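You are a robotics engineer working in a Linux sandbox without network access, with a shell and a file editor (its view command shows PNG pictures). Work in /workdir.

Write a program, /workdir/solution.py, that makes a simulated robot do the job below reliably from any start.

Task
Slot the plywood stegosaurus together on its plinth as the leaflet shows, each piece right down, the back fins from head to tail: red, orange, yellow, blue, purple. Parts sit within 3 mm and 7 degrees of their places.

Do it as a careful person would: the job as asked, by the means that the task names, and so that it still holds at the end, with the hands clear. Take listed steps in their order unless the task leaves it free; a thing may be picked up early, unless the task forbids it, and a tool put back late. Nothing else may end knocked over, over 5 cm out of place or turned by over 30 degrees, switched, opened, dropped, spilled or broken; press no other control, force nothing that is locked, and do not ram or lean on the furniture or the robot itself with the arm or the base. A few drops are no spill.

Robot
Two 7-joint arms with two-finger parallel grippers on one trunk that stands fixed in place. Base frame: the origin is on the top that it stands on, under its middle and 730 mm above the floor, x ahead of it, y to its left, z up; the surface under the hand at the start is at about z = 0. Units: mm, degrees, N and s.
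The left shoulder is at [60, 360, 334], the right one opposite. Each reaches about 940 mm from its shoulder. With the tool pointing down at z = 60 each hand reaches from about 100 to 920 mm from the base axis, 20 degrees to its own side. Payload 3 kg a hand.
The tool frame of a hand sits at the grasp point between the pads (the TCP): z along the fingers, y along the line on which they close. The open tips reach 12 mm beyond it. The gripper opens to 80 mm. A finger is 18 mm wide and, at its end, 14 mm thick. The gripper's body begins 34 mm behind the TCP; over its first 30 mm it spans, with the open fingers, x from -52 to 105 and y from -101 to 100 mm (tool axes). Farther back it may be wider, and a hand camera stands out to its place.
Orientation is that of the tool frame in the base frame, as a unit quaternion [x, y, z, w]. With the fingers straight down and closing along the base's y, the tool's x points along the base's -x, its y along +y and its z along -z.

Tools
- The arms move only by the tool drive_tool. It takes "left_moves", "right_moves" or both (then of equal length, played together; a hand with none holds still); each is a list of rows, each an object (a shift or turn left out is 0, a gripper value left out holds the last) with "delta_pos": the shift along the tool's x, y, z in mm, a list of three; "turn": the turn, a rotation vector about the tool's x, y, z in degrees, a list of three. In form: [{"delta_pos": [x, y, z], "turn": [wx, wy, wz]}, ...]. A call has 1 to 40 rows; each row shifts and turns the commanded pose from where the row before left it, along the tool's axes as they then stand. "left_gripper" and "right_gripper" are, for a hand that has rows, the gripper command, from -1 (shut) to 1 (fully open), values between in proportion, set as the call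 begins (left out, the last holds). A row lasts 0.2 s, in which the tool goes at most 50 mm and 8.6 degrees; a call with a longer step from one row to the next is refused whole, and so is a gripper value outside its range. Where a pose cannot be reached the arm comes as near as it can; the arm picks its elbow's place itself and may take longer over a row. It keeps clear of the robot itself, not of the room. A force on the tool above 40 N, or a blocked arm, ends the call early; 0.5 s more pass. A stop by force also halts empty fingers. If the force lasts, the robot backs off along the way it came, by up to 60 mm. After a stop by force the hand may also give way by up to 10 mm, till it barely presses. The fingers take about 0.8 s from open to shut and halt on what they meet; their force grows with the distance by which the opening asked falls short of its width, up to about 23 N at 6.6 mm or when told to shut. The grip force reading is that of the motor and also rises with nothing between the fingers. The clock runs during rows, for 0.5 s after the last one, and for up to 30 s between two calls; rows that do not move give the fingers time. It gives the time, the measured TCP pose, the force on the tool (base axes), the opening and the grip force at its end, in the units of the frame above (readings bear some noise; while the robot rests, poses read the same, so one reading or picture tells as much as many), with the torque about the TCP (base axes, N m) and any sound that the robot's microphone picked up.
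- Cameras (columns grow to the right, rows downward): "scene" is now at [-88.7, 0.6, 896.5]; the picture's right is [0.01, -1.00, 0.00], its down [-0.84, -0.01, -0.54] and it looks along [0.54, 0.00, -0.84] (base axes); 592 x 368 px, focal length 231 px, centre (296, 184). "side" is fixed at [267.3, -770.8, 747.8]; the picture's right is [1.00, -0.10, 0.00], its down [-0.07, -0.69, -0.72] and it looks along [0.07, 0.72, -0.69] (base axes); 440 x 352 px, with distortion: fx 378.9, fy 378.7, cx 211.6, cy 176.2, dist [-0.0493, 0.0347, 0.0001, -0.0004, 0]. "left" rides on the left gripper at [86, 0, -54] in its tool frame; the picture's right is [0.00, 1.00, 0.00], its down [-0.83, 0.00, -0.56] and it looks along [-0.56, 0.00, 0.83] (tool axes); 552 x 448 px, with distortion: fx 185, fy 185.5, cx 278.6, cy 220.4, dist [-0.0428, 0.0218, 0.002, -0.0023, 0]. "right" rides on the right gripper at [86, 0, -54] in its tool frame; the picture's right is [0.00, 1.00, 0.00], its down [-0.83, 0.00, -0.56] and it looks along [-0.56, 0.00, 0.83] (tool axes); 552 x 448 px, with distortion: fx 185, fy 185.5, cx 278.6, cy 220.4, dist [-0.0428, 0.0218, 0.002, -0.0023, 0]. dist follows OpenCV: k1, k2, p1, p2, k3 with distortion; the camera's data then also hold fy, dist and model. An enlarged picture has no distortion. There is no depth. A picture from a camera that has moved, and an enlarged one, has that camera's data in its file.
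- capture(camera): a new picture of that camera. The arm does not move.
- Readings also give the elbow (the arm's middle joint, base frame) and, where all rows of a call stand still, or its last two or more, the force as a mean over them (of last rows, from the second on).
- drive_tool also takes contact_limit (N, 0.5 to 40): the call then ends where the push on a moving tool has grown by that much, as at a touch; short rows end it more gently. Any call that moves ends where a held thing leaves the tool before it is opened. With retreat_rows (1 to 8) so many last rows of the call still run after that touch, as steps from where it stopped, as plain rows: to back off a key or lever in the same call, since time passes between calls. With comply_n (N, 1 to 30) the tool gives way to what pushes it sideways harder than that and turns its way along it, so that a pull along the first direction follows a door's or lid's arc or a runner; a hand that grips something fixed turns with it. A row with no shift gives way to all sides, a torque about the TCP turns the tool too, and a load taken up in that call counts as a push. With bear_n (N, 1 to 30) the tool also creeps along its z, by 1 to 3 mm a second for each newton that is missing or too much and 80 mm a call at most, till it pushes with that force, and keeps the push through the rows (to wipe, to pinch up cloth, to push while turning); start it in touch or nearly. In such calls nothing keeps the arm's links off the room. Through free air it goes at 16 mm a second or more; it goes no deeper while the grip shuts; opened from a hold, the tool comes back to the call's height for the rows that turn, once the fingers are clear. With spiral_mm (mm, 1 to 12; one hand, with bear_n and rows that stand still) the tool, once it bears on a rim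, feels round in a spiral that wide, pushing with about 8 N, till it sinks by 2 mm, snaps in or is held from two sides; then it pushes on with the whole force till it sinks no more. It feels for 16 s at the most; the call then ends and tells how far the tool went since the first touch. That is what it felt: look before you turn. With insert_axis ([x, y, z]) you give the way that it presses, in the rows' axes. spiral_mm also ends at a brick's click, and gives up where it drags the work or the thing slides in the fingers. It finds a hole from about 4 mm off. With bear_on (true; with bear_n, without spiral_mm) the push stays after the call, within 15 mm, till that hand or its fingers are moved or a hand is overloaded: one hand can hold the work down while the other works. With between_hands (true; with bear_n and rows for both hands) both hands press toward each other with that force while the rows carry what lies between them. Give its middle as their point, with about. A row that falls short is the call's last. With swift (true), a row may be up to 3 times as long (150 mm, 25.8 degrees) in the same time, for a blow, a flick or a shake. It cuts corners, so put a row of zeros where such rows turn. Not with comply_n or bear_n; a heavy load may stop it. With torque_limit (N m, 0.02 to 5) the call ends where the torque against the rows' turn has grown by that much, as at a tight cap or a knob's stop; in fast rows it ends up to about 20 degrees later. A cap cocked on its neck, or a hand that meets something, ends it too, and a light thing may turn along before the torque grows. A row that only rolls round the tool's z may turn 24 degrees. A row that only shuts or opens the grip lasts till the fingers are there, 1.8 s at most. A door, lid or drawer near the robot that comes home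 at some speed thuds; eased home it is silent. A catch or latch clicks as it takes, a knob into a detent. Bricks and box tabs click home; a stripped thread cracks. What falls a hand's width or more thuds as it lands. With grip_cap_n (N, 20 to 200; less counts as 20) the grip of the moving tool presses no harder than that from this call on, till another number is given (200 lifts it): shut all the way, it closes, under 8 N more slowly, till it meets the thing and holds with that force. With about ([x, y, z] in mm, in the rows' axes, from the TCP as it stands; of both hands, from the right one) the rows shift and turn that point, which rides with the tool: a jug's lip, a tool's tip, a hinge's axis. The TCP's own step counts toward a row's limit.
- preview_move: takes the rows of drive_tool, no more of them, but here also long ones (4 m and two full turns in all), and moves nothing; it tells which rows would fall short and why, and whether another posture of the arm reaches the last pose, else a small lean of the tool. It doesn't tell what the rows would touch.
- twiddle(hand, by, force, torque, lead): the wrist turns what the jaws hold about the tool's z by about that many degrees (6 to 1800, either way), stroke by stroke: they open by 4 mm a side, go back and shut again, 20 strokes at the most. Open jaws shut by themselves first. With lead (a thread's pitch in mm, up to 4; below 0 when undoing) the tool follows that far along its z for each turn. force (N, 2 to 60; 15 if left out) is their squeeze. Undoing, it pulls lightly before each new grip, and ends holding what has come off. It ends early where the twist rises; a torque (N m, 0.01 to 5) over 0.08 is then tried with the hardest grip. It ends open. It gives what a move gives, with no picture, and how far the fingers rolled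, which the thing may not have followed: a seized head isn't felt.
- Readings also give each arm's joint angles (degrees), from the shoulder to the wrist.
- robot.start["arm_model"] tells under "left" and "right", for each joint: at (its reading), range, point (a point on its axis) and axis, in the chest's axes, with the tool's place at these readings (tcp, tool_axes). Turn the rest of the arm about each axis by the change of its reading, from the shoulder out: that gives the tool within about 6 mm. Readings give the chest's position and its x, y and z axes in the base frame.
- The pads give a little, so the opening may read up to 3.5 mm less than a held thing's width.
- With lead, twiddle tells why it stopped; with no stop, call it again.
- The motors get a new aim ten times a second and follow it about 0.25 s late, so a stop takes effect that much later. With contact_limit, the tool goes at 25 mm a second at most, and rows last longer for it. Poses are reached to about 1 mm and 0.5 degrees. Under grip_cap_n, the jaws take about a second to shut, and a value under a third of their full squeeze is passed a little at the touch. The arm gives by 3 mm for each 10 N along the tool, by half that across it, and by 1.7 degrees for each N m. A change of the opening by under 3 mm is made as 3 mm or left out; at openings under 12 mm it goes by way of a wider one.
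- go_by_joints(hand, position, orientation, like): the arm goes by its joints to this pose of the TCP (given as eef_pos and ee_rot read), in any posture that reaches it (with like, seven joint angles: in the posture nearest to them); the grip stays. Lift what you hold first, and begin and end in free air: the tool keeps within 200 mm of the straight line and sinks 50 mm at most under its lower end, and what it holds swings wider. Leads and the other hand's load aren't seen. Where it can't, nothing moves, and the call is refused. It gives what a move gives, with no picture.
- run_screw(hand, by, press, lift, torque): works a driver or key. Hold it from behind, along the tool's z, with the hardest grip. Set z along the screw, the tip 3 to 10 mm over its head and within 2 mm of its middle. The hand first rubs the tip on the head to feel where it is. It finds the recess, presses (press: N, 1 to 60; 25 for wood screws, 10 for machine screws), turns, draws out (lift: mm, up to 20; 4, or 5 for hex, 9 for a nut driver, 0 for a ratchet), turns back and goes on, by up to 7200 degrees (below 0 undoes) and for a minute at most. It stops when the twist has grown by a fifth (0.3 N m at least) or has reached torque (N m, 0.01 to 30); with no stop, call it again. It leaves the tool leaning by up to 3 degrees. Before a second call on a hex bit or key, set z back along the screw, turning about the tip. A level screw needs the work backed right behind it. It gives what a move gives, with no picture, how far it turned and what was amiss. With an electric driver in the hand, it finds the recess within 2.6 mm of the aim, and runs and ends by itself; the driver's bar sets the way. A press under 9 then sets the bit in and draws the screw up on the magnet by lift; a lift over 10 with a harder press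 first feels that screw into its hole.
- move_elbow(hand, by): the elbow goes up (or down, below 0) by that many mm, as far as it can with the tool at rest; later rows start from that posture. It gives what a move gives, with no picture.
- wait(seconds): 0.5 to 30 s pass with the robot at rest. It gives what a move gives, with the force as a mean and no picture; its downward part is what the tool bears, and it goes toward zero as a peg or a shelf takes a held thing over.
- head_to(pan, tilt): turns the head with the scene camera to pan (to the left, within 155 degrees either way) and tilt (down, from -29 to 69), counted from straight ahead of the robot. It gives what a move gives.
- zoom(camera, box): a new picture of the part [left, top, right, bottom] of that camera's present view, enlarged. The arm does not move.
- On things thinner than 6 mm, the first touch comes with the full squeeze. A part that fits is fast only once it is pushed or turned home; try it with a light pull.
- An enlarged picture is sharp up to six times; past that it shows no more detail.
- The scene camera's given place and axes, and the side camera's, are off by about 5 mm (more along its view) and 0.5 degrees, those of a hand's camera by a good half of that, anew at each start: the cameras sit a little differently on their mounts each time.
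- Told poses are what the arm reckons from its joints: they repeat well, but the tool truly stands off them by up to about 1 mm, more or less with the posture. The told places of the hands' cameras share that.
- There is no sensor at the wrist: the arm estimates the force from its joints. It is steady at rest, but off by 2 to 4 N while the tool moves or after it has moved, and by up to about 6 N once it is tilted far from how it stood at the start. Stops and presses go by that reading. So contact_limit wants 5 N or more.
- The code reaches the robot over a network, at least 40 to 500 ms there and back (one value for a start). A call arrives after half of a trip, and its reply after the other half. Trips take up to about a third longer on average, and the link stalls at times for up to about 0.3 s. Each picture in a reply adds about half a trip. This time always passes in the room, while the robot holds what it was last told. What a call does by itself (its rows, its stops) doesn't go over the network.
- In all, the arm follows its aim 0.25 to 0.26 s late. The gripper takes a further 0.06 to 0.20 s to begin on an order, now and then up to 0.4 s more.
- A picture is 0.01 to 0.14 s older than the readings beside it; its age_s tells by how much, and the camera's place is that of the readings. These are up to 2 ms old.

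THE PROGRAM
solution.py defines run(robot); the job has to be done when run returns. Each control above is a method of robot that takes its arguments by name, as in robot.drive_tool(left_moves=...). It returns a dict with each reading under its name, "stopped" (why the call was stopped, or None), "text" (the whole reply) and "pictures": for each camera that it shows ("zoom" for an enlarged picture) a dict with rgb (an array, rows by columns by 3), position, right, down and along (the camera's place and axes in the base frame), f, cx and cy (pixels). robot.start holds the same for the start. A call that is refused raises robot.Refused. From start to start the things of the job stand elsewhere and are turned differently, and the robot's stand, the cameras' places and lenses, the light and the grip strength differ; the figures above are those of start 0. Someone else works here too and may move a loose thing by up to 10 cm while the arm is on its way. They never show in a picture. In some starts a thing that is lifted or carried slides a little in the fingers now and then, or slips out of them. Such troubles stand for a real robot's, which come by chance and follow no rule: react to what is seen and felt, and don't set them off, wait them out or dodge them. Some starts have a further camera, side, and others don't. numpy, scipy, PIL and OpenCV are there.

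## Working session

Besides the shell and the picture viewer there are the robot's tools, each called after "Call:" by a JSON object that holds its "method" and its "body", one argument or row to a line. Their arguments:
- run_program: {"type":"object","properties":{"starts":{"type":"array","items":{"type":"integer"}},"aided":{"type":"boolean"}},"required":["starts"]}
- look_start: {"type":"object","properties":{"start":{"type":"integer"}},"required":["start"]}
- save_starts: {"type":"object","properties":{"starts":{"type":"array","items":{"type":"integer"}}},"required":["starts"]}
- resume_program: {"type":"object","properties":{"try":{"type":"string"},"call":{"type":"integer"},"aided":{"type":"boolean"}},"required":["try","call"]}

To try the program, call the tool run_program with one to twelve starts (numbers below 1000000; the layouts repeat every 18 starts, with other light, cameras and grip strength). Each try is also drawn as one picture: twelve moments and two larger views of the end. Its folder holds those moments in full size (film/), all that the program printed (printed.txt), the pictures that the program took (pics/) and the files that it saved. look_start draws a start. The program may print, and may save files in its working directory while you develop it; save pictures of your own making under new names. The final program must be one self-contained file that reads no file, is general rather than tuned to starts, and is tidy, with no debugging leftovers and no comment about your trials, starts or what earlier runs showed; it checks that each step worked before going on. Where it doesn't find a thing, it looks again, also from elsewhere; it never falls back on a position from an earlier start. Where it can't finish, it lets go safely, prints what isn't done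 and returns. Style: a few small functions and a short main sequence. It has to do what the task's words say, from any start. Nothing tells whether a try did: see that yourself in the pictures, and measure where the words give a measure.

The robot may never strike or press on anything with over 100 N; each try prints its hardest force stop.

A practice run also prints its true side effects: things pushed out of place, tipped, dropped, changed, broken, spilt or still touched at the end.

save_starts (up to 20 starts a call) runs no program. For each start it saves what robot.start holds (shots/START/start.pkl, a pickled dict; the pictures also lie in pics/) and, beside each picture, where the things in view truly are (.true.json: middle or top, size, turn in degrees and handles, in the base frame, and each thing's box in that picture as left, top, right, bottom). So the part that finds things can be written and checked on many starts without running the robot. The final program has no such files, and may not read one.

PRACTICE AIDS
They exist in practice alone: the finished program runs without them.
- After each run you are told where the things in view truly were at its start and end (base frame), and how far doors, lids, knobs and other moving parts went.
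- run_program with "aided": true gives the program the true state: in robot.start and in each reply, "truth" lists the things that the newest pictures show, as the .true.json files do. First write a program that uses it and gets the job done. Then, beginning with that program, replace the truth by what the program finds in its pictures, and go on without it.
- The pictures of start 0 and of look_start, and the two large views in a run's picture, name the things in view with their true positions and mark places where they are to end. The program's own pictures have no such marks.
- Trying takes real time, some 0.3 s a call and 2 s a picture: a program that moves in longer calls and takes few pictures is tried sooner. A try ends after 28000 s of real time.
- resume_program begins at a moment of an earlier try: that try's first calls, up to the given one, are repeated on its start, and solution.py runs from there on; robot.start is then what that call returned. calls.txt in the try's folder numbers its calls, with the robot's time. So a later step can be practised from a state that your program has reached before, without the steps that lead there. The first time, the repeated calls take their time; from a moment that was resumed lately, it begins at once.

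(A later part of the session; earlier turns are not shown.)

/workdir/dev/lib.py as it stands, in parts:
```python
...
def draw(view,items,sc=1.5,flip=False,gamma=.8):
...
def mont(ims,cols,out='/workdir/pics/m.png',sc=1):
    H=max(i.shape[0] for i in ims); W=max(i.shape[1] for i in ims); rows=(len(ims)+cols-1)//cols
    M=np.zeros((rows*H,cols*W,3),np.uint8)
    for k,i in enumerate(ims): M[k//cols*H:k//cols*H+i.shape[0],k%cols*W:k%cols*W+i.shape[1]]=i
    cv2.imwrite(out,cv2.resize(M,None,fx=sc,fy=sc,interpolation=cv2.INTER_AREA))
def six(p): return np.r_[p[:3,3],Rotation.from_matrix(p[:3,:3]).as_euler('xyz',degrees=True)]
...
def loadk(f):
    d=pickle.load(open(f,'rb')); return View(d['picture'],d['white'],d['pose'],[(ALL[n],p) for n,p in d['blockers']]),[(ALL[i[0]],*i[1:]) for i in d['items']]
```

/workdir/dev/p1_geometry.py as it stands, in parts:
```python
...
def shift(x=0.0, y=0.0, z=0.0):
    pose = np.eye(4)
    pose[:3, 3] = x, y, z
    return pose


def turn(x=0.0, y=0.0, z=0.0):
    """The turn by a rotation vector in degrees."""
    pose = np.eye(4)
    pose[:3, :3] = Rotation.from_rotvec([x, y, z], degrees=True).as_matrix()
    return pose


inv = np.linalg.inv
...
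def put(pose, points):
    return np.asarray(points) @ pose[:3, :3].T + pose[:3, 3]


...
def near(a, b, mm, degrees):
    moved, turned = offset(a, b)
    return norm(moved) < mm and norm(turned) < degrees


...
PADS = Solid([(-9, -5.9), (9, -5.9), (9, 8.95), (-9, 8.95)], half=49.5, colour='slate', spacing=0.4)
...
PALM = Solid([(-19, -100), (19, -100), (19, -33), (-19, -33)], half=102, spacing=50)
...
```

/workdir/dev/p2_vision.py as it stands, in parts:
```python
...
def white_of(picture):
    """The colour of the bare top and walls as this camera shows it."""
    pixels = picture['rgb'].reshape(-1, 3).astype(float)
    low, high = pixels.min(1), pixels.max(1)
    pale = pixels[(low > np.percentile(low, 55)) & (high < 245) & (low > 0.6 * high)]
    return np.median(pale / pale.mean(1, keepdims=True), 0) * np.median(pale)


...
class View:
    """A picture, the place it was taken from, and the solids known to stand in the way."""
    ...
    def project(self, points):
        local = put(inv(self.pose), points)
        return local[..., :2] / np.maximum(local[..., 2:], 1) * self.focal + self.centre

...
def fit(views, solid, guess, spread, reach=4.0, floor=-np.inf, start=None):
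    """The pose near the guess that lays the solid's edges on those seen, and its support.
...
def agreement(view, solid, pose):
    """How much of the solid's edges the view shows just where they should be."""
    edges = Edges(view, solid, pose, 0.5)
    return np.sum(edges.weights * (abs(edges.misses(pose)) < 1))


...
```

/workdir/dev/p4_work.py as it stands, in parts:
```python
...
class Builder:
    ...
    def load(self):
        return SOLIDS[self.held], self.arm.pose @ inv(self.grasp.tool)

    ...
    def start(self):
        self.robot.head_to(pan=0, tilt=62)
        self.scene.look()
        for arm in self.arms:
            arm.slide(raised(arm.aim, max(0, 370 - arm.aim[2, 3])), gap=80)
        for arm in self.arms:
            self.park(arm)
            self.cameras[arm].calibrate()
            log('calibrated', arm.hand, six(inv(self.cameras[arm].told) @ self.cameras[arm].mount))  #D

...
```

View /workdir/pics/m.png

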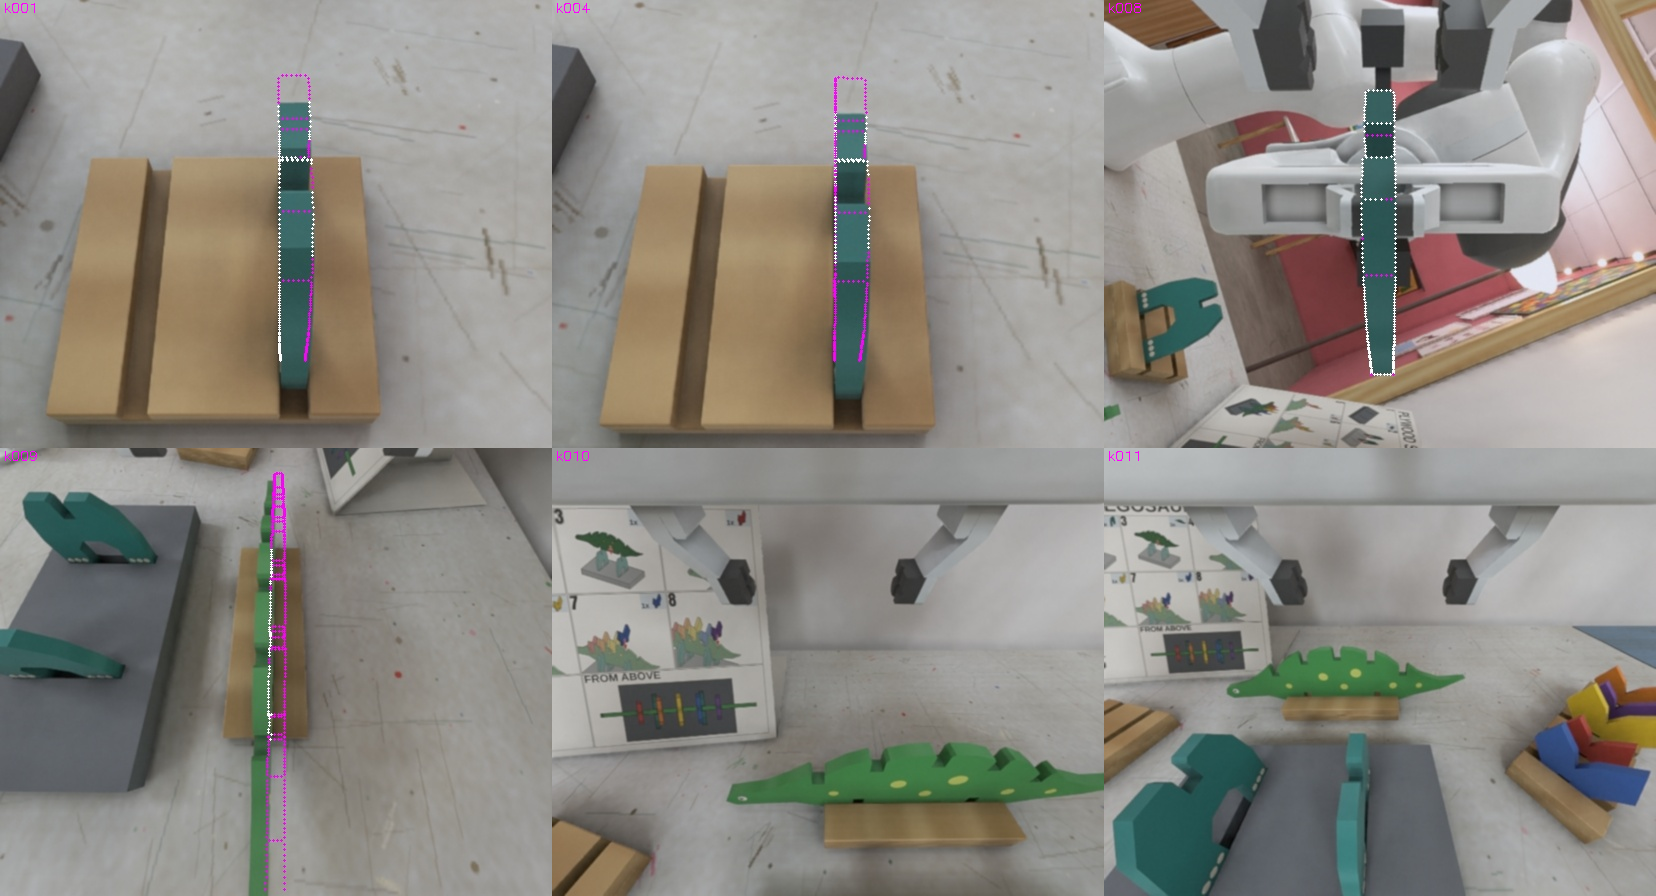

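```bash
cd /workdir && for d in runs/023_* runs/022_*; do echo "$(basename $d) $(grep calibrated $d/log.txt | sed 's/calibrated //' | tr '\n' ' ') | $(grep -m2 '  plinth' $d/log.txt | tail -1| cut -c9-80)"; done; grep -v '(k' runs/023_start28/log.txt | head -32 | tail -30 | cut -c1-120; ls runs/023_start28/pics | head -20 | tr '\n' ' '
```

```text
023_start18 left [ 0.75 -2.39  0.81  0.01  0.03  0.19] right [ 1.18  0.03 -0.03  0.    0.01  0.17]  |  [289.87 -49.77   0.21   0.09   0.12 -89.9 ] 0.83
023_start19 left [-2.08 -2.64 -0.02  0.01  0.03 -0.31] right [-0.76  0.84  3.61  0.    0.05 -0.12]  |  [290.82 -49.48   0.35   0.54   0.3  -90.02] 1.0
023_start20 left [ 2.27  0.78 -4.37 -0.    0.3  -0.02] right [ 0.13  1.28 -1.3   0.   -0.12  0.14]  |  [288.94 -50.14   0.89   0.32  -0.27 -90.02] 0.58
023_start21 left [ 0.52 -2.78  2.9   0.   -0.3   0.48] right [ 1.73  1.14 -9.01 -0.01 -0.1  -0.11]  |  [ 240.18 -100.81    0.66    0.31   -0.25  -90.14] 0.63
023_start22 left [-0.05 -1.53 -6.74 -0.    0.2  -0.03] right [ 1.28 -1.67 -3.45  0.01  0.   -0.07]  |  [290.27  99.94   0.26   0.19  -0.03 -90.09] 0.81
023_start23 left [-0.03  0.82  2.32  0.01  0.11 -0.07] right [-1.9  -3.4  -5.31  0.01 -0.06  0.2 ]  |  [291.56  50.04   0.1    0.2    0.11 -89.95] 1.0
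023_start24 left [0. 0. 0. 0. 0. 0.] right [ 0.45  1.01  2.62  0.01 -0.3   0.05]  |  [ 289.09 -150.35    0.76   -0.02    0.06  -90.07] 0.78
023_start25 left [ 2.62 -1.41  1.18  0.01 -0.2  -0.11] right [ 0.77  0.91  1.49  0.   -0.08 -0.09]  |  [241.5  -49.76  -0.17   0.33  -0.08 -89.92] 0.79
023_start26 left [-3.52 -1.59 -3.65  0.    0.08 -0.16] right [-1.94 -0.47  1.13  0.01 -0.16  0.07]  |  [290.07  50.18  -0.11   0.23  -0.   -89.94] 0.78
023_start27 left [-2.33  0.97 -0.01  0.    0.17  0.15] right [ 2.07 -1.31 -4.16  0.   -0.08 -0.09]  |  [290.89  50.18  -0.2    0.33   0.18 -89.83] 0.79
023_start28 left [-1.46 -0.51  7.02  0.02 -0.64 -0.95] right [ 1.39  2.76 -0.9  -0.    0.12 -0.22]  |  [ 291.18 -156.      3.57   -0.04   -1.09  -88.92] 0.78
023_start29 left [-2.77 -5.71 -1.12  0.01  0.13  0.01] right [ 0.56 -1.89  3.25  0.01 -0.22 -0.04]  |  [289.52  -0.01   0.39   0.14   0.39 -89.79] 0.58
022_start10 left True [ 1.83 -0.19 -4.23  0.   -0.03 -0.47] right True [-0.08 -0.53 -3.66  0.01 -0.25 -0.23]  |  [ 291.07 -150.08    0.03    0.18    0.11  -89.96] 0.78
022_start12 left True [0.73 1.62 3.28 0.   0.09 0.31] right True [ 0.08  3.    3.61  0.   -0.24 -0.26]  |  [288.85 -50.01  -0.55  -0.    -0.15 -89.88] 1.0
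022_start3 left True [-0.72 -3.62  0.24  0.01 -0.1   0.06] right True [-0.58 -0.27 -0.54  0.   -0.06 -0.01]  |  [ 240.7  -100.05    0.28    0.37   -0.06  -90.  ] 0.83
022_start8 left True [ 1.05 -3.9  -3.77  0.01 -0.01 -0.49] right True [ 0.32  1.92 -3.83 -0.   -0.27 -0.21]  |  [289.14  49.83  -0.1   -0.05   0.02 -89.9 ] 0.78
travel right [ 330. -620.  340.] cost 0.0 [  2. -41. -41. 147. -27.  70. -20.]
calibrated right [ 1.39  2.76 -0.9  -0.    0.12 -0.22]
  plinth [ 288.14 -146.58   -4.72   -0.75    0.73  -90.29] 0.69
  seen teal [154.34 100.15  11.69  -0.23  -0.08 150.37] 0.97
  seen teal [183.16 148.33  11.59  -0.63   0.37 150.35] 0.97
  seen green [ 425.47 -208.99   10.78    0.32    1.29  -89.28] 0.88
  seen red [ 257.78 -366.21   11.91   -0.66    0.33   -3.06] 0.95
  seen yellow [ 245.79 -406.34   11.99   -0.17    0.12 -179.77] 0.74
  seen blue [ 259.41 -322.4    11.84   -0.03    0.47   -2.66] 0.91
  seen teal [154.49 100.32  11.7   -0.35  -0.01 150.24] 0.98
  seen teal [183.67 148.28  11.6   -0.81   0.56 150.02] 0.96
  seen green [ 425.45 -208.97   10.84    0.31    1.3   -89.28] 0.88
  seen red [ 257.76 -365.9    11.88   -0.27    0.35   -3.15] 0.9
  seen orange [ 252.34 -496.15   11.86   -0.58    0.84   -2.93] 0.83
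  seen yellow [ 255.96 -409.41   11.88   -0.27    0.62   -2.74] 0.94
  seen blue [ 259.42 -322.58   11.83   -0.21    0.39   -2.68] 0.94
  seen purple [ 253.88 -452.79   11.93    0.58   -1.    176.78] 0.97
travel left [ 347.87 -339.37  200.  ] cost 1.17 [53. 57. 19. 51.  2. 82. 65.]
  seen green [ 428.1  -215.85   11.66   -0.07   -1.17  -88.43] 0.95
  seen red [ 263.76 -377.16   12.68    0.76    0.21   -0.93] 0.8
  seen orange [ 262.35 -513.78   13.24    0.92   -0.27  178.67] 0.81
  seen yellow [ 264.44 -423.51   12.7    -0.96   -0.84   -0.56] 0.95
  seen blue [ 264.06 -334.07   12.29   -0.99    0.23   -0.18] 0.96
  seen purple [ 263.66 -468.84   12.45    1.02    0.98  179.48] 0.78
travel left [ 488.1  -145.85  200.  ] cost 0.0 [ 40.  28.  11. 100.  -7.  53.  54.]
travel left [293.08 194.3  200.  ] cost 0.0 [ 35. -10. -10. 151.  15.  76.  17.]
  seen teal [155.76  90.28  13.56   0.68   0.29 151.45] 0.91
  seen teal [182.34 139.84  13.06   0.87   0.25 151.38] 0.97
travel left [380.14 -76.58 200.  ] cost 0.0 [ 53.  15.  -3. 117.  18.  62.  39.]
  plinth [ 291.18 -156.      3.57   -0.04   -1.09  -88.92] 0.78
000_left.json 000_left.png 000_right.json 000_right.png 000_scene.json 000_scene.png 000_side.json 000_side.png 002_zoom.json 002_zoom.png 014_zoom.json 014_zoom.png 021_zoom.json 021_zoom.png 022_zoom.json 022_zoom.png 023_zoom.json 023_zoom.png 025_zoom.json 025_zoom.png 
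```

```bash
cd /workdir && cat dev/t_pad.py | head -40; cat runs/023_start28/pics/014_zoom.json; cat runs/023_start28/pics/000_left.json; ls runs/023_start24/pics | head -14 | tr '\n' ' '
```

```text
exec(open('dev/lib.py').read())
from scipy.optimize import least_squares
M=pickle.load(open('dev/mounts.pkl','rb'))
def pads(x):
    S=Solid([(-x[0],x[1]),(x[4],x[1]),(x[4],x[2]),(-x[0],x[2])],half=x[3],colour='slate',spacing=.4)
    p=S.samples[:,0]; along=abs(S.samples[:,1])
    S.samples=S.samples[((along[:,1]>.9)&(abs(p[:,1])>42)&(abs(p[:,1])<47.5)&(p[:,0]*p[:,2]>0))|((along[:,2]>.9)&(p[:,2]>-4.5)&(p[:,2]<7))]
    return S
x=np.array([9,-6,10,50,9.]); Vs=[]
for (s,h),m in M.items():
    D=pickle.load(open(f'runs/006_start{s}/data.pkl','rb')); k=h+'pad'; W=white_of(D['start']['pictures'][h])
    st=D['start']; T0=shift(*st[h+'_eef_pos']); T0[:3,:3]=Rotation.from_quat(st[h+'_ee_rot']).as_matrix()
    told=inv(T0)@frame_of(st['pictures'][h]); 
    Vs.append((s,h,View(D[k],W,told@nudge(m)),told,m)); print(s,h,six(told),six(inv(D[k]['tool'])@frame_of(D[k])),D[k]['gap'])
for reach in (2.5,1.5,1,.5):
    S=pads(x); rows=[]
    for s,h,v,told,m in Vs:
        e=Edges(v,S,np.eye(4),reach); d=-e.misses(np.eye(4))/e.scale; p=e.points
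        al=abs(p[:,1])>47.6; tip=~al&(p[:,0]>0); root=~al&(p[:,0]<0)
        rows.append([np.median(d[g&(sg*p[:,1]>0)]) for g in (al,tip,root) for sg in(-1,1)])
    rows=np.array(rows); a=rows.mean(0).reshape(3,2).mean(1)
    x[3]+=a[0]*1.2; x[2]+=a[1]*1.2; x[1]-=a[2]*1.1
    print(x)
print(rows)
S=pads(x); ims=[]
for s,h,v,told,m in Vs:
    v.pose=told
    p,q=fit([v],S,np.eye(4),(3,3,3,.3,.3,.3),5)
    est=inv(p)@told; ims.append(draw(v,[(S,p)],1)[100:340])
    print(s,h,round(q,2),six(inv(told)@est),m, 'err at tcp', put(told@nudge(m)@inv(est),np.array([0,0,30.]))-(0,0,30))
mont(ims,3)
{"position": [243.1, 618.9, 395.3], "right": [-0.0022, 1.0, -0.0009], "down": [0.8255, 0.0024, 0.5645], "along": [0.5644, 0.0004, -0.8255], "f": 424.9, "cx": 271.0, "cy": 47.9, "age_s": 0.05}{"position": [417.7, -101.6, 347.9], "right": [0.0, 1.0, -0.0011], "down": [0.8271, 0.0006, 0.5621], "along": [0.5621, -0.0009, -0.8271], "f": 185.0, "cx": 278.6, "cy": 220.4, "fy": 185.5, "dist": [-0.0428, 0.0218, 0.002, -0.0023, 0], "model": "radial", "age_s": 0.023}000_left.json 000_left.png 000_right.json 000_right.png 000_scene.json 000_scene.png 000_side.json 000_side.png 002_zoom.json 002_zoom.png 014_zoom.json 014_zoom.png 022_zoom.json 022_zoom.png 
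```

```bash
cd /workdir && cat > dev/t_cal.py <<'E'
exec(open('/workdir/dev/lib.py').read())
import json,glob
from PIL import Image
def pic(f):
    d=json.load(open(f[:-4]+'.json')); d['rgb']=np.array(Image.open(f).convert('RGB')); return d
MOUNT=shift(86,0,-54); MOUNT[:3,:3]=np.array([(0,1,0),(-.8271,0,-.5621),(-.5621,0,.8271)]).T
def cases():
    for d in sorted(glob.glob('runs/02[23]_*')+glob.glob('runs/018_*')+glob.glob('runs/021_*')):
        zs=sorted(glob.glob(d+'/pics/*_zoom.png'))[1:3]
        for h,z in zip(('left','right'),zs):
            P=pic(z); W=white_of(pic(f'{d}/pics/000_{h}.png'))
            if abs(abs(P['position'][1])-620)>10: continue
            yield d[5:],h,P,W
if __name__=='__main__':
    ims=[]
    for d,h,P,W in cases():
        v=View(P,W,MOUNT); pads,s=fit([v],PADS,np.eye(4),(3,3,3,.3,.05,.3),reach=6)
        m=six(inv(MOUNT)@inv(pads)@MOUNT)
        print(d,h,round(s,2),m,W)
        if (d,h) in [('023_start24','left'),('023_start28','left'),('023_start21','right'),('023_start22','left'),('023_start18','left'),('023_start29','left')]:
            im=draw(v,[(PADS,pads)],1.5); ims.append(im[::-1,::-1].copy())
    mont(ims,2)
E
python dev/t_cal.py
```

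```text
018_start1 left 1.0 [ 0.41  1.89  3.03 -0.    0.16  0.16] [184.82 180.64 166.06]
018_start1 right 1.0 [ 0.46  2.07 -5.9  -0.01  0.05  0.03] [202.05 208.85 201.4 ]
018_start3 left 1.0 [ 0.12 -2.97 -1.37  0.01 -0.06  0.06] [160.43 157.94 152.95]
018_start3 right 1.0 [ 0.11  0.53 -0.37  0.   -0.02  0.01] [174.02 179.24 177.7 ]
018_start4 left 1.0 [ 0.53  0.64 -3.98 -0.01 -0.13 -0.13] [180.12 172.   164.46]
018_start4 right 0.99 [-2.03  2.25 -4.71 -0.01 -0.01  0.02] [172.45 162.35 151.4 ]
018_start5 left 0.99 [ 0.6   0.05 -0.29  0.01 -0.15  0.15] [170.52 170.05 166.86]
018_start5 right 1.0 [ 0.84 -1.32  1.9   0.02  0.07  0.04] [156.1  151.97 151.32]
018_start6 left 1.0 [-0.35 -0.62  0.41  0.01  0.17 -0.08] [186.35 179.69 171.25]
018_start6 right 0.91 [ 1.11 -1.5  -4.    0.01 -0.02  0.16] [201.36 199.62 193.25]
018_start7 left 0.94 [-0.41  1.77  0.79 -0.    0.01 -0.03] [195.56 193.39 184.54]
018_start7 right 1.0 [ 2.04  0.17  6.21  0.02 -0.08  0.12] [203.62 205.68 208.89]
021_start10 left 1.0 [ 2.62  1.17 -5.18 -0.   -0.01 -0.35] [162.31 179.12 189.86]
021_start10 right 1.0 [-0.56  0.1  -3.72  0.   -0.2  -0.04] [187.73 179.7  172.72]
021_start3 left 1.0 [ 0.14 -2.97 -1.37  0.01 -0.07  0.07] [160.43 157.94 152.95]
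021_start3 right 1.0 [ 0.1   0.53 -0.37  0.   -0.02  0.01] [174.02 179.24 177.7 ]
021_start4 left 0.99 [ 0.55  0.64 -3.96 -0.01 -0.13 -0.11] [180.12 172.   164.46]
021_start4 right 0.96 [-1.97  2.25 -4.7  -0.01 -0.03  0.03] [172.45 162.35 151.4 ]
021_start7 left 0.92 [-0.64  1.79  0.78  0.    0.1  -0.09] [195.56 193.39 184.54]
021_start7 right 1.0 [ 1.96  0.16  6.19  0.01 -0.06  0.07] [203.62 205.68 208.89]
021_start8 left 1.0 [ 0.36 -2.81 -4.88  0.   -0.04 -0.41] [173.18 172.68 166.79]
021_start8 right 1.0 [-0.49  1.09 -4.57  0.   -0.19 -0.14] [183.33 185.29 180.66]
021_start9 left 1.0 [ 0.96 -1.88 -0.59  0.01  0.07 -0.17] [214.22 208.31 202.05]
021_start9 right 1.0 [-1.02 -0.94  3.17  0.01 -0.14  0.07] [210.71 199.69 189.84]
022_start10 left 1.0 [ 2.59  1.17 -5.18 -0.    0.   -0.36] [162.31 179.12 189.86]
022_start10 right 1.0 [-0.55  0.1  -3.71  0.   -0.2  -0.04] [187.73 179.7  172.72]
022_start12 left 1.0 [-0.39  1.38  1.76  0.    0.15  0.32] [196.48 191.98 185.04]
022_start12 right 1.0 [ 0.5   2.17  2.66  0.   -0.21 -0.25] [209.97 206.62 201.67]
022_start3 left 1.0 [ 0.22 -2.97 -1.38  0.01 -0.09  0.1 ] [160.43 157.94 152.95]
022_start3 right 1.0 [ 0.13  0.53 -0.36  0.   -0.03  0.01] [174.02 179.24 177.7 ]
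022_start8 left 1.0 [ 0.17 -2.82 -4.89  0.    0.04 -0.45] [173.18 172.68 166.79]
022_start8 right 1.0 [-0.45  1.09 -4.56 -0.   -0.21 -0.14] [183.33 185.29 180.66]
023_start18 left 0.89 [ 1.07 -2.89 -0.81  0.01  0.01  0.13] [160.78 155.38 152.47]
023_start18 right 1.0 [ 2.15  0.3  -0.41  0.   -0.02  0.1 ] [200.95 185.84 186.51]
023_start19 left 0.9 [-3.16 -2.26 -1.23  0.01  0.02 -0.32] [151.69 151.34 147.45]
023_start19 right 0.91 [-1.02  0.16  2.66  0.    0.01 -0.07] [184.83 169.36 159.06]
023_start20 left 0.84 [ 2.04  2.37 -5.17 -0.    0.29  0.02] [212.51 216.66 222.22]
023_start20 right 1.0 [-0.81  0.97 -1.65  0.   -0.1   0.21] [193.32 192.63 196.37]
023_start21 left 0.9 [ 1.59 -2.05  1.22 -0.   -0.31  0.52] [188.54 201.41 210.27]
023_start21 right 1.0 [ 2.03  1.9  -8.55 -0.01 -0.09 -0.09] [190.26 194.54 194.43]
023_start22 left 1.0 [ 0.73 -0.39 -7.63 -0.01  0.2   0.  ] [173.31 167.55 166.6 ]
023_start22 right 0.9 [ 0.86 -0.69 -3.07  0.01  0.04  0.01] [182.85 175.09 173.35]
023_start23 left 0.95 [-0.16  2.07  1.68  0.    0.06 -0.07] [161.54 154.35 143.5 ]
023_start23 right 0.98 [-2.78 -3.07 -5.6   0.01 -0.07  0.2 ] [161.07 162.58 156.67]
023_start24 left 1.0 [ 1.35  3.23  1.63  0.    0.23 -0.23] [191.1  179.92 175.61]
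023_start24 right 0.9 [ 0.59 -0.04  1.65  0.01 -0.26  0.2 ] [216.37 206.16 201.8 ]
023_start25 left 0.92 [ 1.95 -1.58 -0.64  0.01 -0.16 -0.13] [183.07 178.02 170.36]
023_start25 right 1.0 [ 1.56  0.16  0.83  0.   -0.04 -0.05] [176.09 173.   170.08]
023_start26 left 1.0 [-3.41 -1.89 -5.39  0.    0.1  -0.12] [181.79 173.54 157.52]
023_start26 right 0.89 [-1.07 -0.74  0.76  0.01 -0.17  0.1 ] [198.3  189.05 173.99]
023_start27 left 0.89 [-1.71  1.22 -1.47  0.    0.14  0.14] [186.63 188.78 186.32]
023_start27 right 0.98 [ 2.49 -0.84 -4.1   0.   -0.08 -0.1 ] [202.35 198.66 190.44]
023_start28 left 0.9 [-2.05 -1.24  6.22  0.    0.05  0.44] [170.01 170.55 166.89]
023_start28 right 1.0 [ 2.19  2.02 -1.57 -0.    0.11 -0.18] [207.57 207.98 202.51]
023_start29 left 0.94 [-0.99 -4.89 -2.26  0.01  0.14  0.04] [200.14 191.37 184.93]
023_start29 right 1.0 [ 0.71 -1.09  3.53  0.01 -0.2  -0.1 ] [199.49 186.08 175.7 ]
```

View /workdir/pics/m.png

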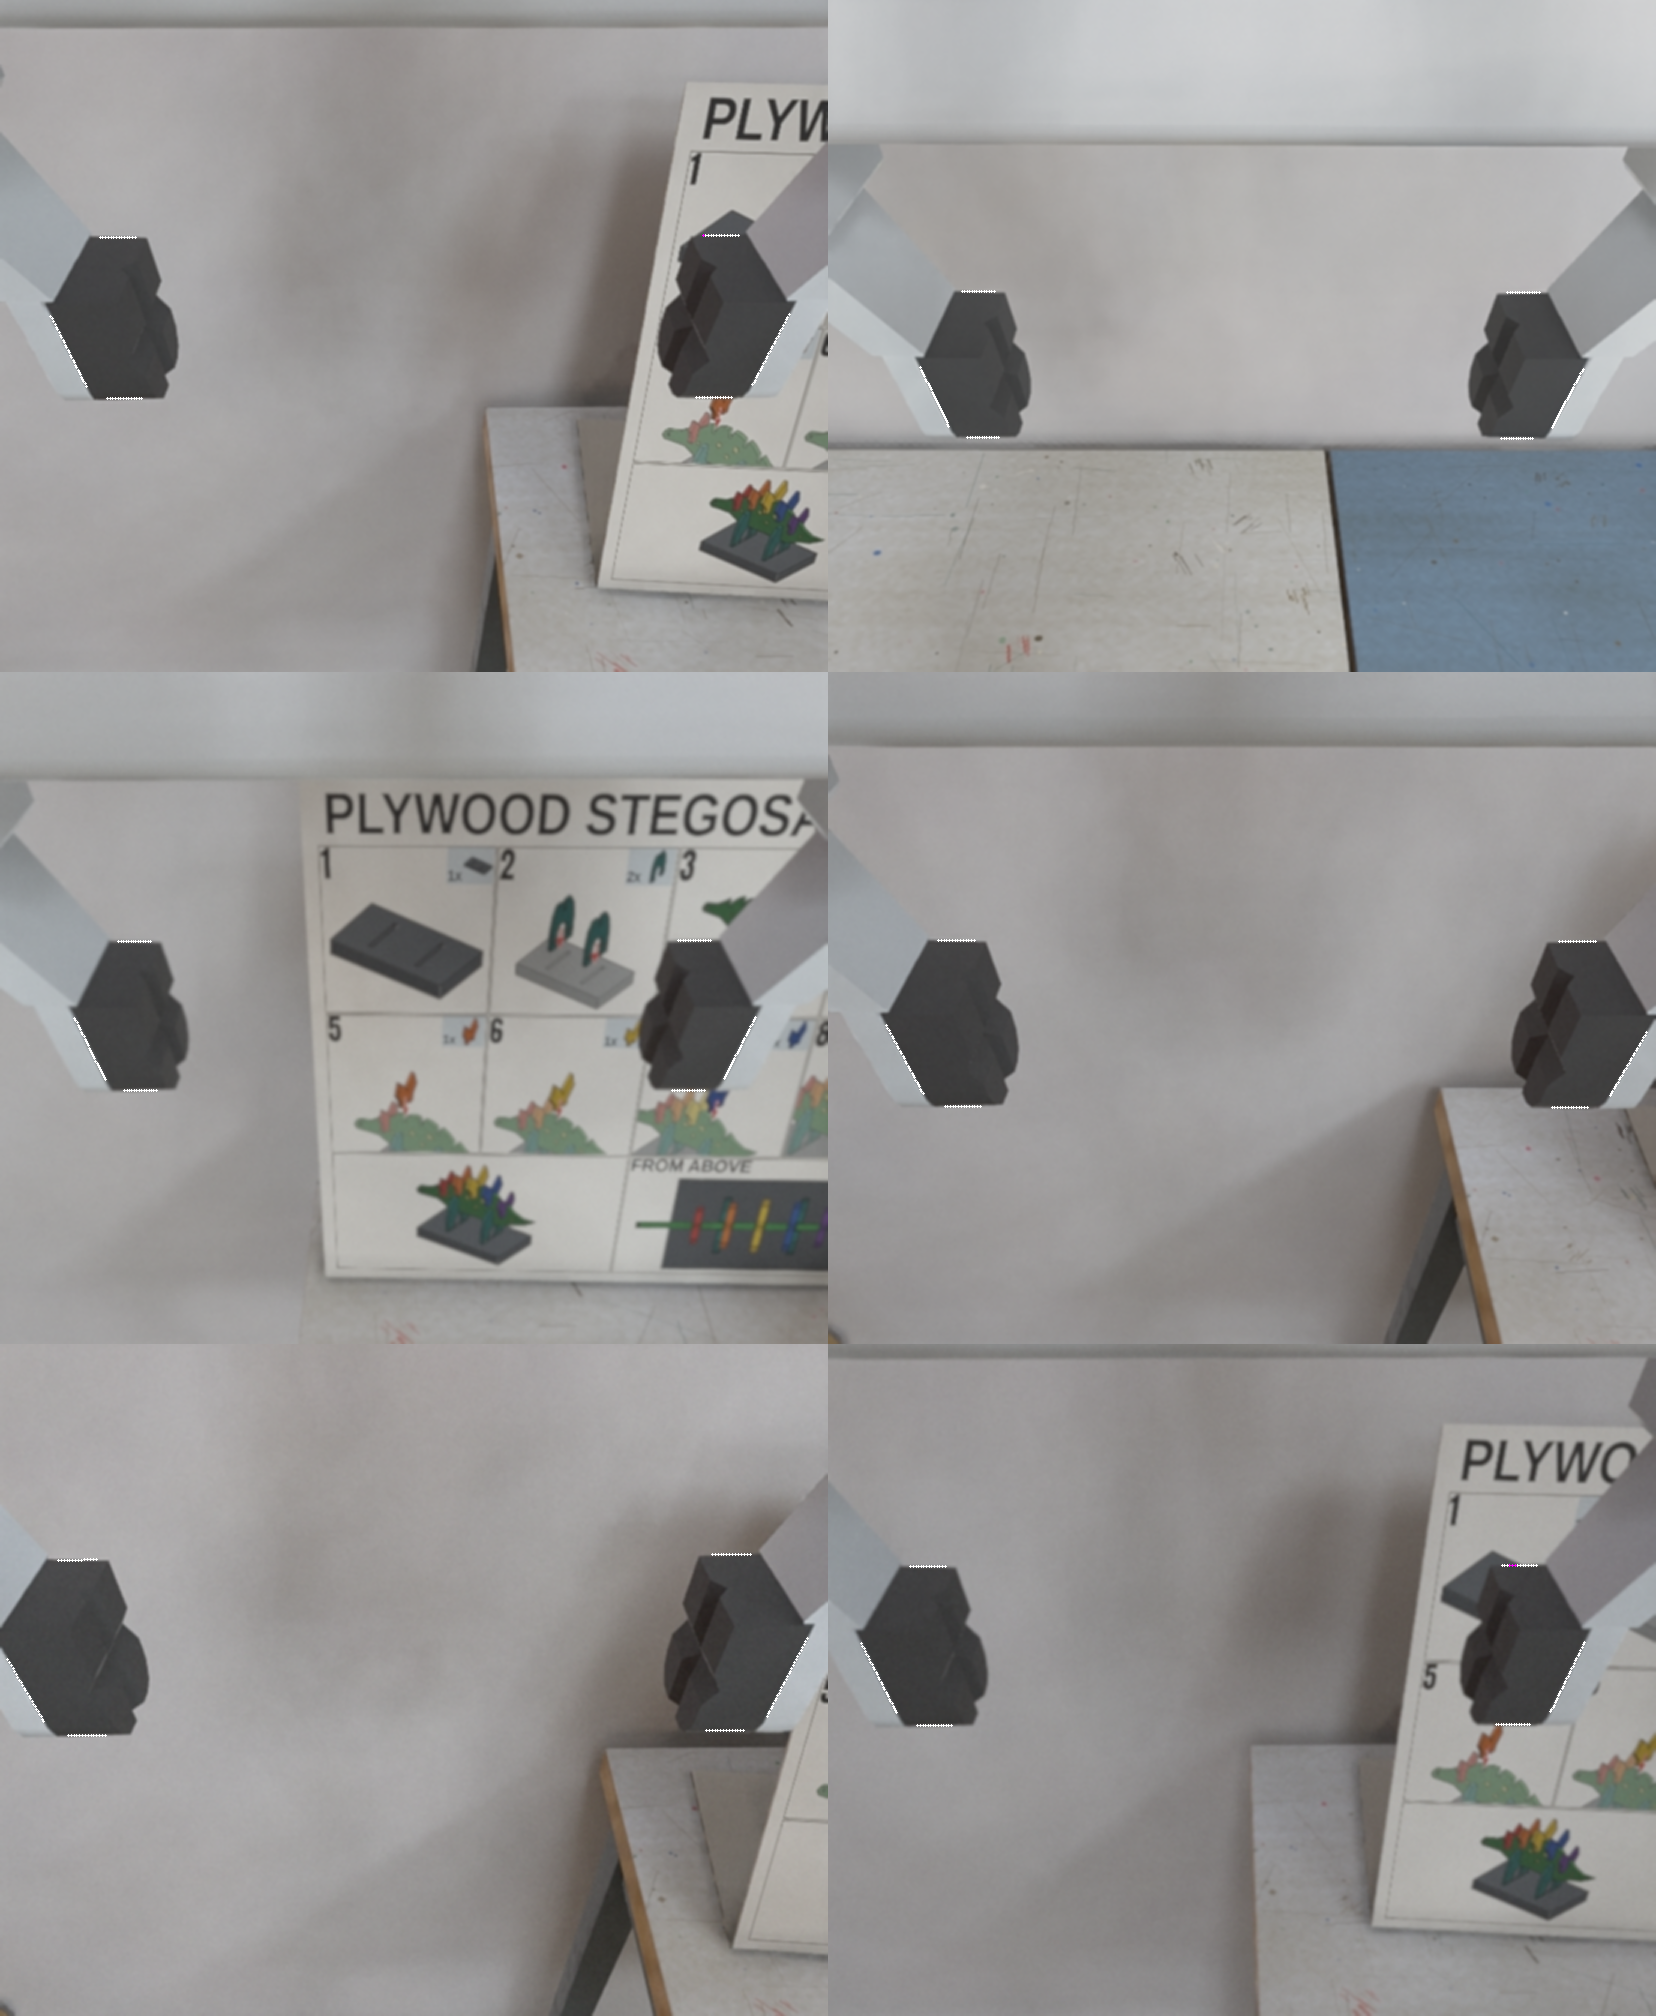

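```bash
cd /workdir && grep -A64 -m1 'options yellow' runs/023_start29/log.txt | grep -v '(k' | cut -c1-130 | awk 'NR<=16 || NR>=48'; echo; grep -B6 -A14 -m1 'DOWN2 13.25' runs/023_start22/log.txt | cut -c1-130; echo; grep -B7 -A20 -m1 'DOWN2 14.6 ' runs/023_start21/log.txt | cut -c1-130
```

```text
options yellow 7 [(3.0, 'r', 9), (3.0, 'r', 9), (5.6, 'l', 9), (7.0, 'r', 9), (8.1, 'l', 9), (12.6, 'r', 9)]
travel left [330. 620. 340.] cost 0.0 [-42. -31.  -2. 148.  -1.  63. -43.]
travel right [ 232.53 -315.29  264.04] cost 0.6 [ 142.   45. -131.  158.   19.  102.  -22.]
  chose right [ 212.74 -317.32   12.45   -0.09   -0.14    5.66] [ 20.   0.  44. 180. -45. 180.] 9 [ 0.  0. 45.]
  measure [ 211.9  -316.76   13.      0.06    0.24    6.13] 0.94 [-0.77  0.63  0.56  0.15  0.38  0.47]
  measure [ 212.21 -317.44   13.02   -0.11    0.26    6.09] 0.99 [ 0.23 -0.71  0.01 -0.16  0.02 -0.04]
  gripped 8.7 9 [-1.7  0.7  1.4] [-0.97 -1.59  0.9  -0.06 -0.14  0.06]
  SLID [-0.12  1.55  2.32  0.06  4.94  0.02] 1.0 106.67 9.1
travel right [307.61  -1.18 261.  ] cost 0.0 [101.  18. -64. 120.  40.  99.  21.]
  hold [-0.05  0.04  0.12 -0.02  0.01 -0.13] 1.0 111.22 9.1
  seat [288.68  -0.93   1.11  -0.23  -0.1  -89.81] 0.99
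  hold [-0.31 -0.    0.57  0.02 -0.48  0.02] 0.99 109.54 9.1
  seat [288.73  -0.86   1.02  -0.3   -0.11 -89.83] 0.99
  down 15.25 [-0.8  1.1  2.4]
  DOWN2 15.25 [-1.9  0.7  1. ]
  hold [ 0.35 -0.01 -0.62 -0.02  0.31  0.02] 1.0 109.13 9.1
  hold [-0.03 -0.03  0.17  0.03  0.47  0.08] 1.0 109.96 9.1
  seat [287.75  -0.51   1.    -0.23  -0.15 -90.13] 0.99
  down 14.6 [-1.6 -0.3  1.2]
  DOWN2 14.5 [-1.8  1.6  1.9]
  hold [ 0.01 -0.04 -0.17  0.04 -0.46  0.06] 1.0 107.28 9.1
  seat [287.88  -0.5    0.96  -0.29  -0.14 -90.09] 0.99
  down 14.53 [-1.9  0.8  1.2]
  DOWN2 14.23 [-2.   0.6  0.5]
  SLID [-0.77  0.05 -1.23 -0.03 -4.   -0.13] 0.86 107.69 9.1
  seat [287.83  -0.36   0.94  -0.25  -0.14 -90.09] 0.99
  down 1.1 [-0.7  1.   1.4]
  seated yellow 0.98
  sits yellow [-0.25  0.13  0.63 -0.06  0.16  0.05]
options blue 6 [(5.5, 'l', 9), (6.5, 'l', 9), (26.8, 'l', 9), (30.0, 'l', 9), (34.8, 'l', 9), (44.1, 'l', 9)]
travel right [ 330. -620.  340.] cost 0.0 [  87.   44. -137.  146.   30.   71.  -70.]
TROUBLE blue no hand gets at it [330.4 619.7 340.1] 80.2

travel left [298.2  149.83 218.69] cost 0.0 [ 98. -40. -65. 154. -20.  67.  56.]
  hold [-0.76 -0.04  0.46 -0.03  0.06  0.03] 0.87 114.49 8.9
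  seat [290.37  99.69   0.6   -0.02   0.09 -90.09] 0.7
  hold [-0.61  0.03 -0.01  0.04 -0.71 -0.05] 0.97 116.45 8.9
  seat [290.56  99.68   0.8    0.07   0.11 -90.05] 0.83
  down 14.85 [0.2 0.3 0.3]
  DOWN2 13.25 [-1.2 -0.7 -0.3]
  hold [-0.3   0.01 -0.03 -0.03 -0.86 -0.01] 0.97 109.36 8.9
  seat [290.46  99.56   0.49   0.06   0.08 -90.08] 0.91
  down 15.59 [-0.8 -1.5 -0.6]
  DOWN2 14.89 [ 0.  -0.5 -0.5]
  hold [ 0.59  0.03  0.26  0.01  0.35 -0.06] 0.85 119.5 8.9
  seat [290.34  99.49   0.72   0.07   0.07 -90.05] 0.96
  down 0.57 [-0.7 -0.8 -0.6]
  seated front legs 0.98
  sits front legs [ 0.09  0.5   0.23 -0.16 -0.04 -0.27]
options hind legs 9 [(1.5, 'l', 9), (2.0, 'l', 9), (4.2, 'r', 9), (7.4, 'l', 9), (8.0, 'l', 9), (19.3, 'r', 9)]
travel left [260.12 338.92 217.59] cost 0.0 [ 65. -54. -71. 158. -24.  93.  46.]
  chose left [248.73 336.68  11.77   0.04  -0.31  11.42] [ 12.   0.  72. 180. -45. 180.] 9 [ 0.  0. 45.]
  measure [249.16 336.13  12.62  -0.15  -0.    11.14] 0.99 [ 0.32 -0.63  0.85 -0.19  0.31 -0.28]
  measure [248.96 336.27  12.34  -0.19  -0.18  11.1 ] 1.0 [-0.16  0.18 -0.28 -0.04 -0.18 -0.04]

  hold [-0.04  0.16 -0.05 -0.07  0.09  0.14] 0.99 110.6 9.0
travel right [ 248.66 -150.31  219.12] cost 0.0 [-20. -47.  59. 158.  46.  85.   3.]
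  hold [ 0.01 -0.01 -0.08  0.04 -0.28 -0.  ] 1.0 100.65 9.0
  seat [239.77 -99.54   0.41  -0.15   0.22 -89.85] 0.78
  hold [-0.12 -0.05  0.19  0.03  0.28  0.05] 0.98 112.73 9.0
  seat [239.49 -99.84   0.49  -0.14   0.09 -89.86] 0.88
  down 14.7 [-0.1 -0.1  0.4]
  DOWN2 14.6 [ 1.  -1.5  4.8]
  hold [-0.05  0.01 -0.02 -0.02 -0.21 -0.01] 0.98 113.0 9.0
  seat [239.6  -99.69   0.28  -0.16   0.07 -89.88] 0.88
  down 14.99 [ 0.6 -0.2 -0.9]
  DOWN2 14.59 [ 1.  -3.1  0.2]
  hold [-0.17  0.01  0.25 -0.01  0.07 -0.03] 0.95 111.18 9.0
  seat [239.58 -99.69   0.51  -0.15   0.09 -89.86] 0.86
  down 14.37 [-0.6 -1.1  0.9]
  DOWN2 12.07 [ 0.7 -1.9 -2.4]
  hold [-0.15 -0.    0.07 -0.03 -0.84  0.03] 0.98 113.3 9.0
  seat [239.43 -99.67   0.49  -0.19   0.07 -89.88] 0.87
  down 0.8 [-0.6 -1.2  1.3]
  seated hind legs 0.99
  sits hind legs [ 0.69 -0.36 -0.06  0.18 -0.15  0.22]
options body 4 [(0.8, 'r', 9), (1.0, 'l', 9), (1.0, 'l', 9), (1.4, 'r', 9)]
travel right [385.82 -72.18 209.47] cost 0.0 [-30. -25.  73. 146.  33.  46. 107.]
  chose right [385.96 -72.55  12.62   0.13  -0.34 -89.39] [  0.   0.  63. 180.   0. 180.] 9 [ 0.  0. 45.]
  measure [385.08 -70.51  12.61   0.23   0.18 -89.15] 1.0 [-2.05 -0.86  0.01  0.1   0.52  0.24]
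  measure [384.81 -70.47  12.57   0.18   0.27 -89.16] 1.0 [-0.05 -0.27 -0.04 -0.05  0.09 -0.02]
  gripped 9.0 9 [-0.8 -0.3 -0.1] [ 0.28 -0.81 -0.43  0.18  0.21 -0.14]
  hold [0.21 0.84 0.15 0.04 0.32 0.38] 1.0 134.6 9.0
```

```bash
cd /workdir && grep -A1 'SLID' runs/023_start29/log.txt | cut -c1-100 | tr '\n' ' '; grep -A1 'SLID' runs/023_start25/log.txt | cut -c1-100 | tr '\n' ' '; grep -B2 -A6 'options blue' runs/023_start29/log.txt | cut -c1-150 | head -40
```

```text
  SLID [-1.19 -0.    0.15 -0.37 -0.03  3.32] 0.79 140.42 25.8       (k10) --   SLID [-0.12  1.55  2.32  0.06  4.94  0.02] 1.0 106.67 9.1       (k16) --   SLID [-0.77  0.05 -1.23 -0.03 -4.   -0.13] 0.86 107.69 9.1       (k17)   SLID [ 7.75  0.25 -4.35 -0.05 12.84 -0.04] 1.0 75.73 8.3       (k1) --   SLID [-6.07 -0.22 -1.19 -0.37 14.09  0.21] 0.98 78.89 8.3       (k2) --   SLID [  5.47   0.25   2.97   0.16 -17.59  -0.05] 1.0 72.99 8.3       (k3)   seated yellow 0.98
  sits yellow [-0.25  0.13  0.63 -0.06  0.16  0.05]
options blue 6 [(5.5, 'l', 9), (6.5, 'l', 9), (26.8, 'l', 9), (30.0, 'l', 9), (34.8, 'l', 9), (44.1, 'l', 9)]
travel right [ 330. -620.  340.] cost 0.0 [  87.   44. -137.  146.   30.   71.  -70.]
TROUBLE blue no hand gets at it [330.4 619.7 340.1] 80.2
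travel right [ 327.08 -158.62  246.43] cost 11.51 [ 125.   36. -103.  137.   38.  100.   -4.]
  seen blue [ 201.4  -230.68   11.89    0.1     0.39    6.03] 0.93
  seen purple [ 213.57 -362.65   11.86    0.46    0.14    6.19] 0.87
  seen blue [ 202.51 -230.09   11.87    0.41    0.15    6.28] 0.93
--
      (k19)
  hints [(0.4, array([ 203., -229.])), (0.35, array([ 221., -229.]))]
options blue 4 [(9.0, 'r', 9), (10.5, 'r', 9), (36.9, 'l', 9), (64.3, 'l', 9)]
travel right [ 224.52 -227.99  278.2 ] cost 4.43 [ 93. -83. -59. 162. -34. 100.  74.]
  chose right [ 202.51 -230.09   11.87    0.41    0.15    6.28] [ 22.   0.  45. 180. -25. 180.] 9 [ 0.  0. 45.]
  measure [ 201.14 -232.43   12.11   -0.06    0.52    6.27] 0.99 [-1.62 -2.17  0.25 -0.47  0.37 -0.01]
  measure [ 202.15 -231.79   12.47   -0.14    0.34    6.17] 0.99 [ 1.08  0.52  0.37 -0.08 -0.18 -0.1 ]
  gripped 9.1 9 [-2.4  0.8  0.7] [-1.1  -0.6  -1.58  0.16  0.03  0.3 ]
  hold [ 0.25  0.61  0.68 -0.08 -0.27 -0.34] 1.0 113.97 9.1
```

```bash
cd /workdir && cat > dev/t_hold4.py <<'E'
exec(open('/workdir/dev/lib.py').read())
IN_HAND = (10, 0.5, 10, 0.5, 10, 0.5)
ims=[]
for f in sys.argv[1:]:
    view,items=loadk(f); solid,pose=items[0][:2]
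    tool=[p for s,p in view.blockers if s is PALM][0]
    res=[]
    for a in range(-20,21,4):
      for x,z in product((-3,0,3),repeat=2):
        p,s=fit([view],solid,tool@shift(x,0,z)@turn(y=a)@inv(tool)@pose,IN_HAND,2)
        if not any(near(p,q[0],.7,.7) for q in res): res.append((p,s,agreement(view,solid,p)))
    res.sort(key=lambda r:-r[2]); print(f, 'chosen',six(inv(pose)@tool)[[0,2,4]])
    for p,s,a in res[:5]: print('   ',six(inv(p)@tool)[[0,2,4]],round(s,2),round(a,1), 'foot',(inv(pose)@p)[[0,2],3])
    raw=cv2.resize(np.clip(170*np.clip(view.image,0,9)**.6,0,255).astype(np.uint8)[:448,:,::-1],None,fx=2,fy=2,interpolation=cv2.INTER_CUBIC)[::-1,::-1]
    c=int(raw.shape[1]-2*view.project(put(pose,solid.middle))[0])
    ims+= [i[:,c-75:c+75] for i in (raw,draw(view,[(solid,pose)],2,True,.6))]
mont(ims,10)
E
python dev/t_hold4.py runs/023_start29/k016.pkl runs/023_start29/k017.pkl runs/023_start25/k00[123].pkl
```

```text
runs/023_start29/k016.pkl chosen [ 18.51  40.94 -49.8 ]
    [ 18.49  40.92 -49.86] 1.0 106.7 foot [0.05 0.  ]
    [ 19.81  42.44 -44.9 ] 1.0 103.2 foot [-4.86  0.35]
    [ 18.37  40.3  -48.78] 0.58 97.7 foot [-0.58  0.98]
    [ 19.08  41.3  -46.75] 0.58 95.8 foot [-2.75  0.72]
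    [ 20.05  41.19 -45.75] 0.58 95.3 foot [-4.41  1.27]
runs/023_start29/k017.pkl chosen [ 20.03  41.05 -44.02]
    [ 18.52  40.66 -48.19] 1.0 107.9 foot [ 4.51 -0.85]
    [ 20.04  41.04 -44.01] 0.86 107.5 foot [-0.02  0.02]
    [ 18.83  39.91 -48.21] 0.86 104.4 foot [ 4.17 -0.12]
    [ 19.44  40.54 -46.08] 0.86 102.8 foot [ 2.06 -0.16]
    [ 19.18  40.28 -46.99] 0.86 102.7 foot [ 2.96 -0.16]
runs/023_start25/k001.pkl chosen [ 20.6   52.94 -67.94]
    [ 20.63  52.96 -67.99] 1.0 75.5 foot [ 0.01 -0.04]
    [ 22.85  51.25 -75.08] 1.0 70.5 foot [ 4.3  -0.75]
    [ 21.95  44.29 -77.25] 0.55 69.6 foot [6.11 5.68]
    [ 21.41  50.54 -70.92] 0.58 68.0 foot [1.85 1.36]
    [ 20.89  61.98 -57.38] 0.57 65.9 foot [-11.3   -4.16]
runs/023_start25/k002.pkl chosen [ 23.96  47.78 -82.2 ]
    [ 23.97  47.79 -82.2 ] 0.98 78.9 foot [-0.   -0.01]
    [ 20.62  52.98 -68.14] 1.0 75.3 foot [-8.91  1.4 ]
    [ 22.6   43.71 -82.17] 0.7 71.7 foot [1.34 4.08]
    [ 22.51  51.63 -74.08] 1.0 70.5 foot [-5.61 -0.15]
    [ 22.79  47.95 -77.57] 0.58 69.7 foot [-2.62  1.83]
runs/023_start25/k003.pkl chosen [ 20.28  52.8  -64.61]
    [ 20.28  52.84 -64.61] 1.0 73.0 foot [ 0.   -0.04]
    [ 20.54  57.41 -58.79] 0.58 68.1 foot [-5.97 -2.23]
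    [ 21.08  49.75 -71.4 ] 0.58 63.6 foot [5.23 0.91]
    [ 20.56  56.09 -60.53] 0.65 63.6 foot [-4.23 -1.69]
    [ 19.5   49.29 -68.39] 0.58 62.8 foot [4.08 2.33]
```

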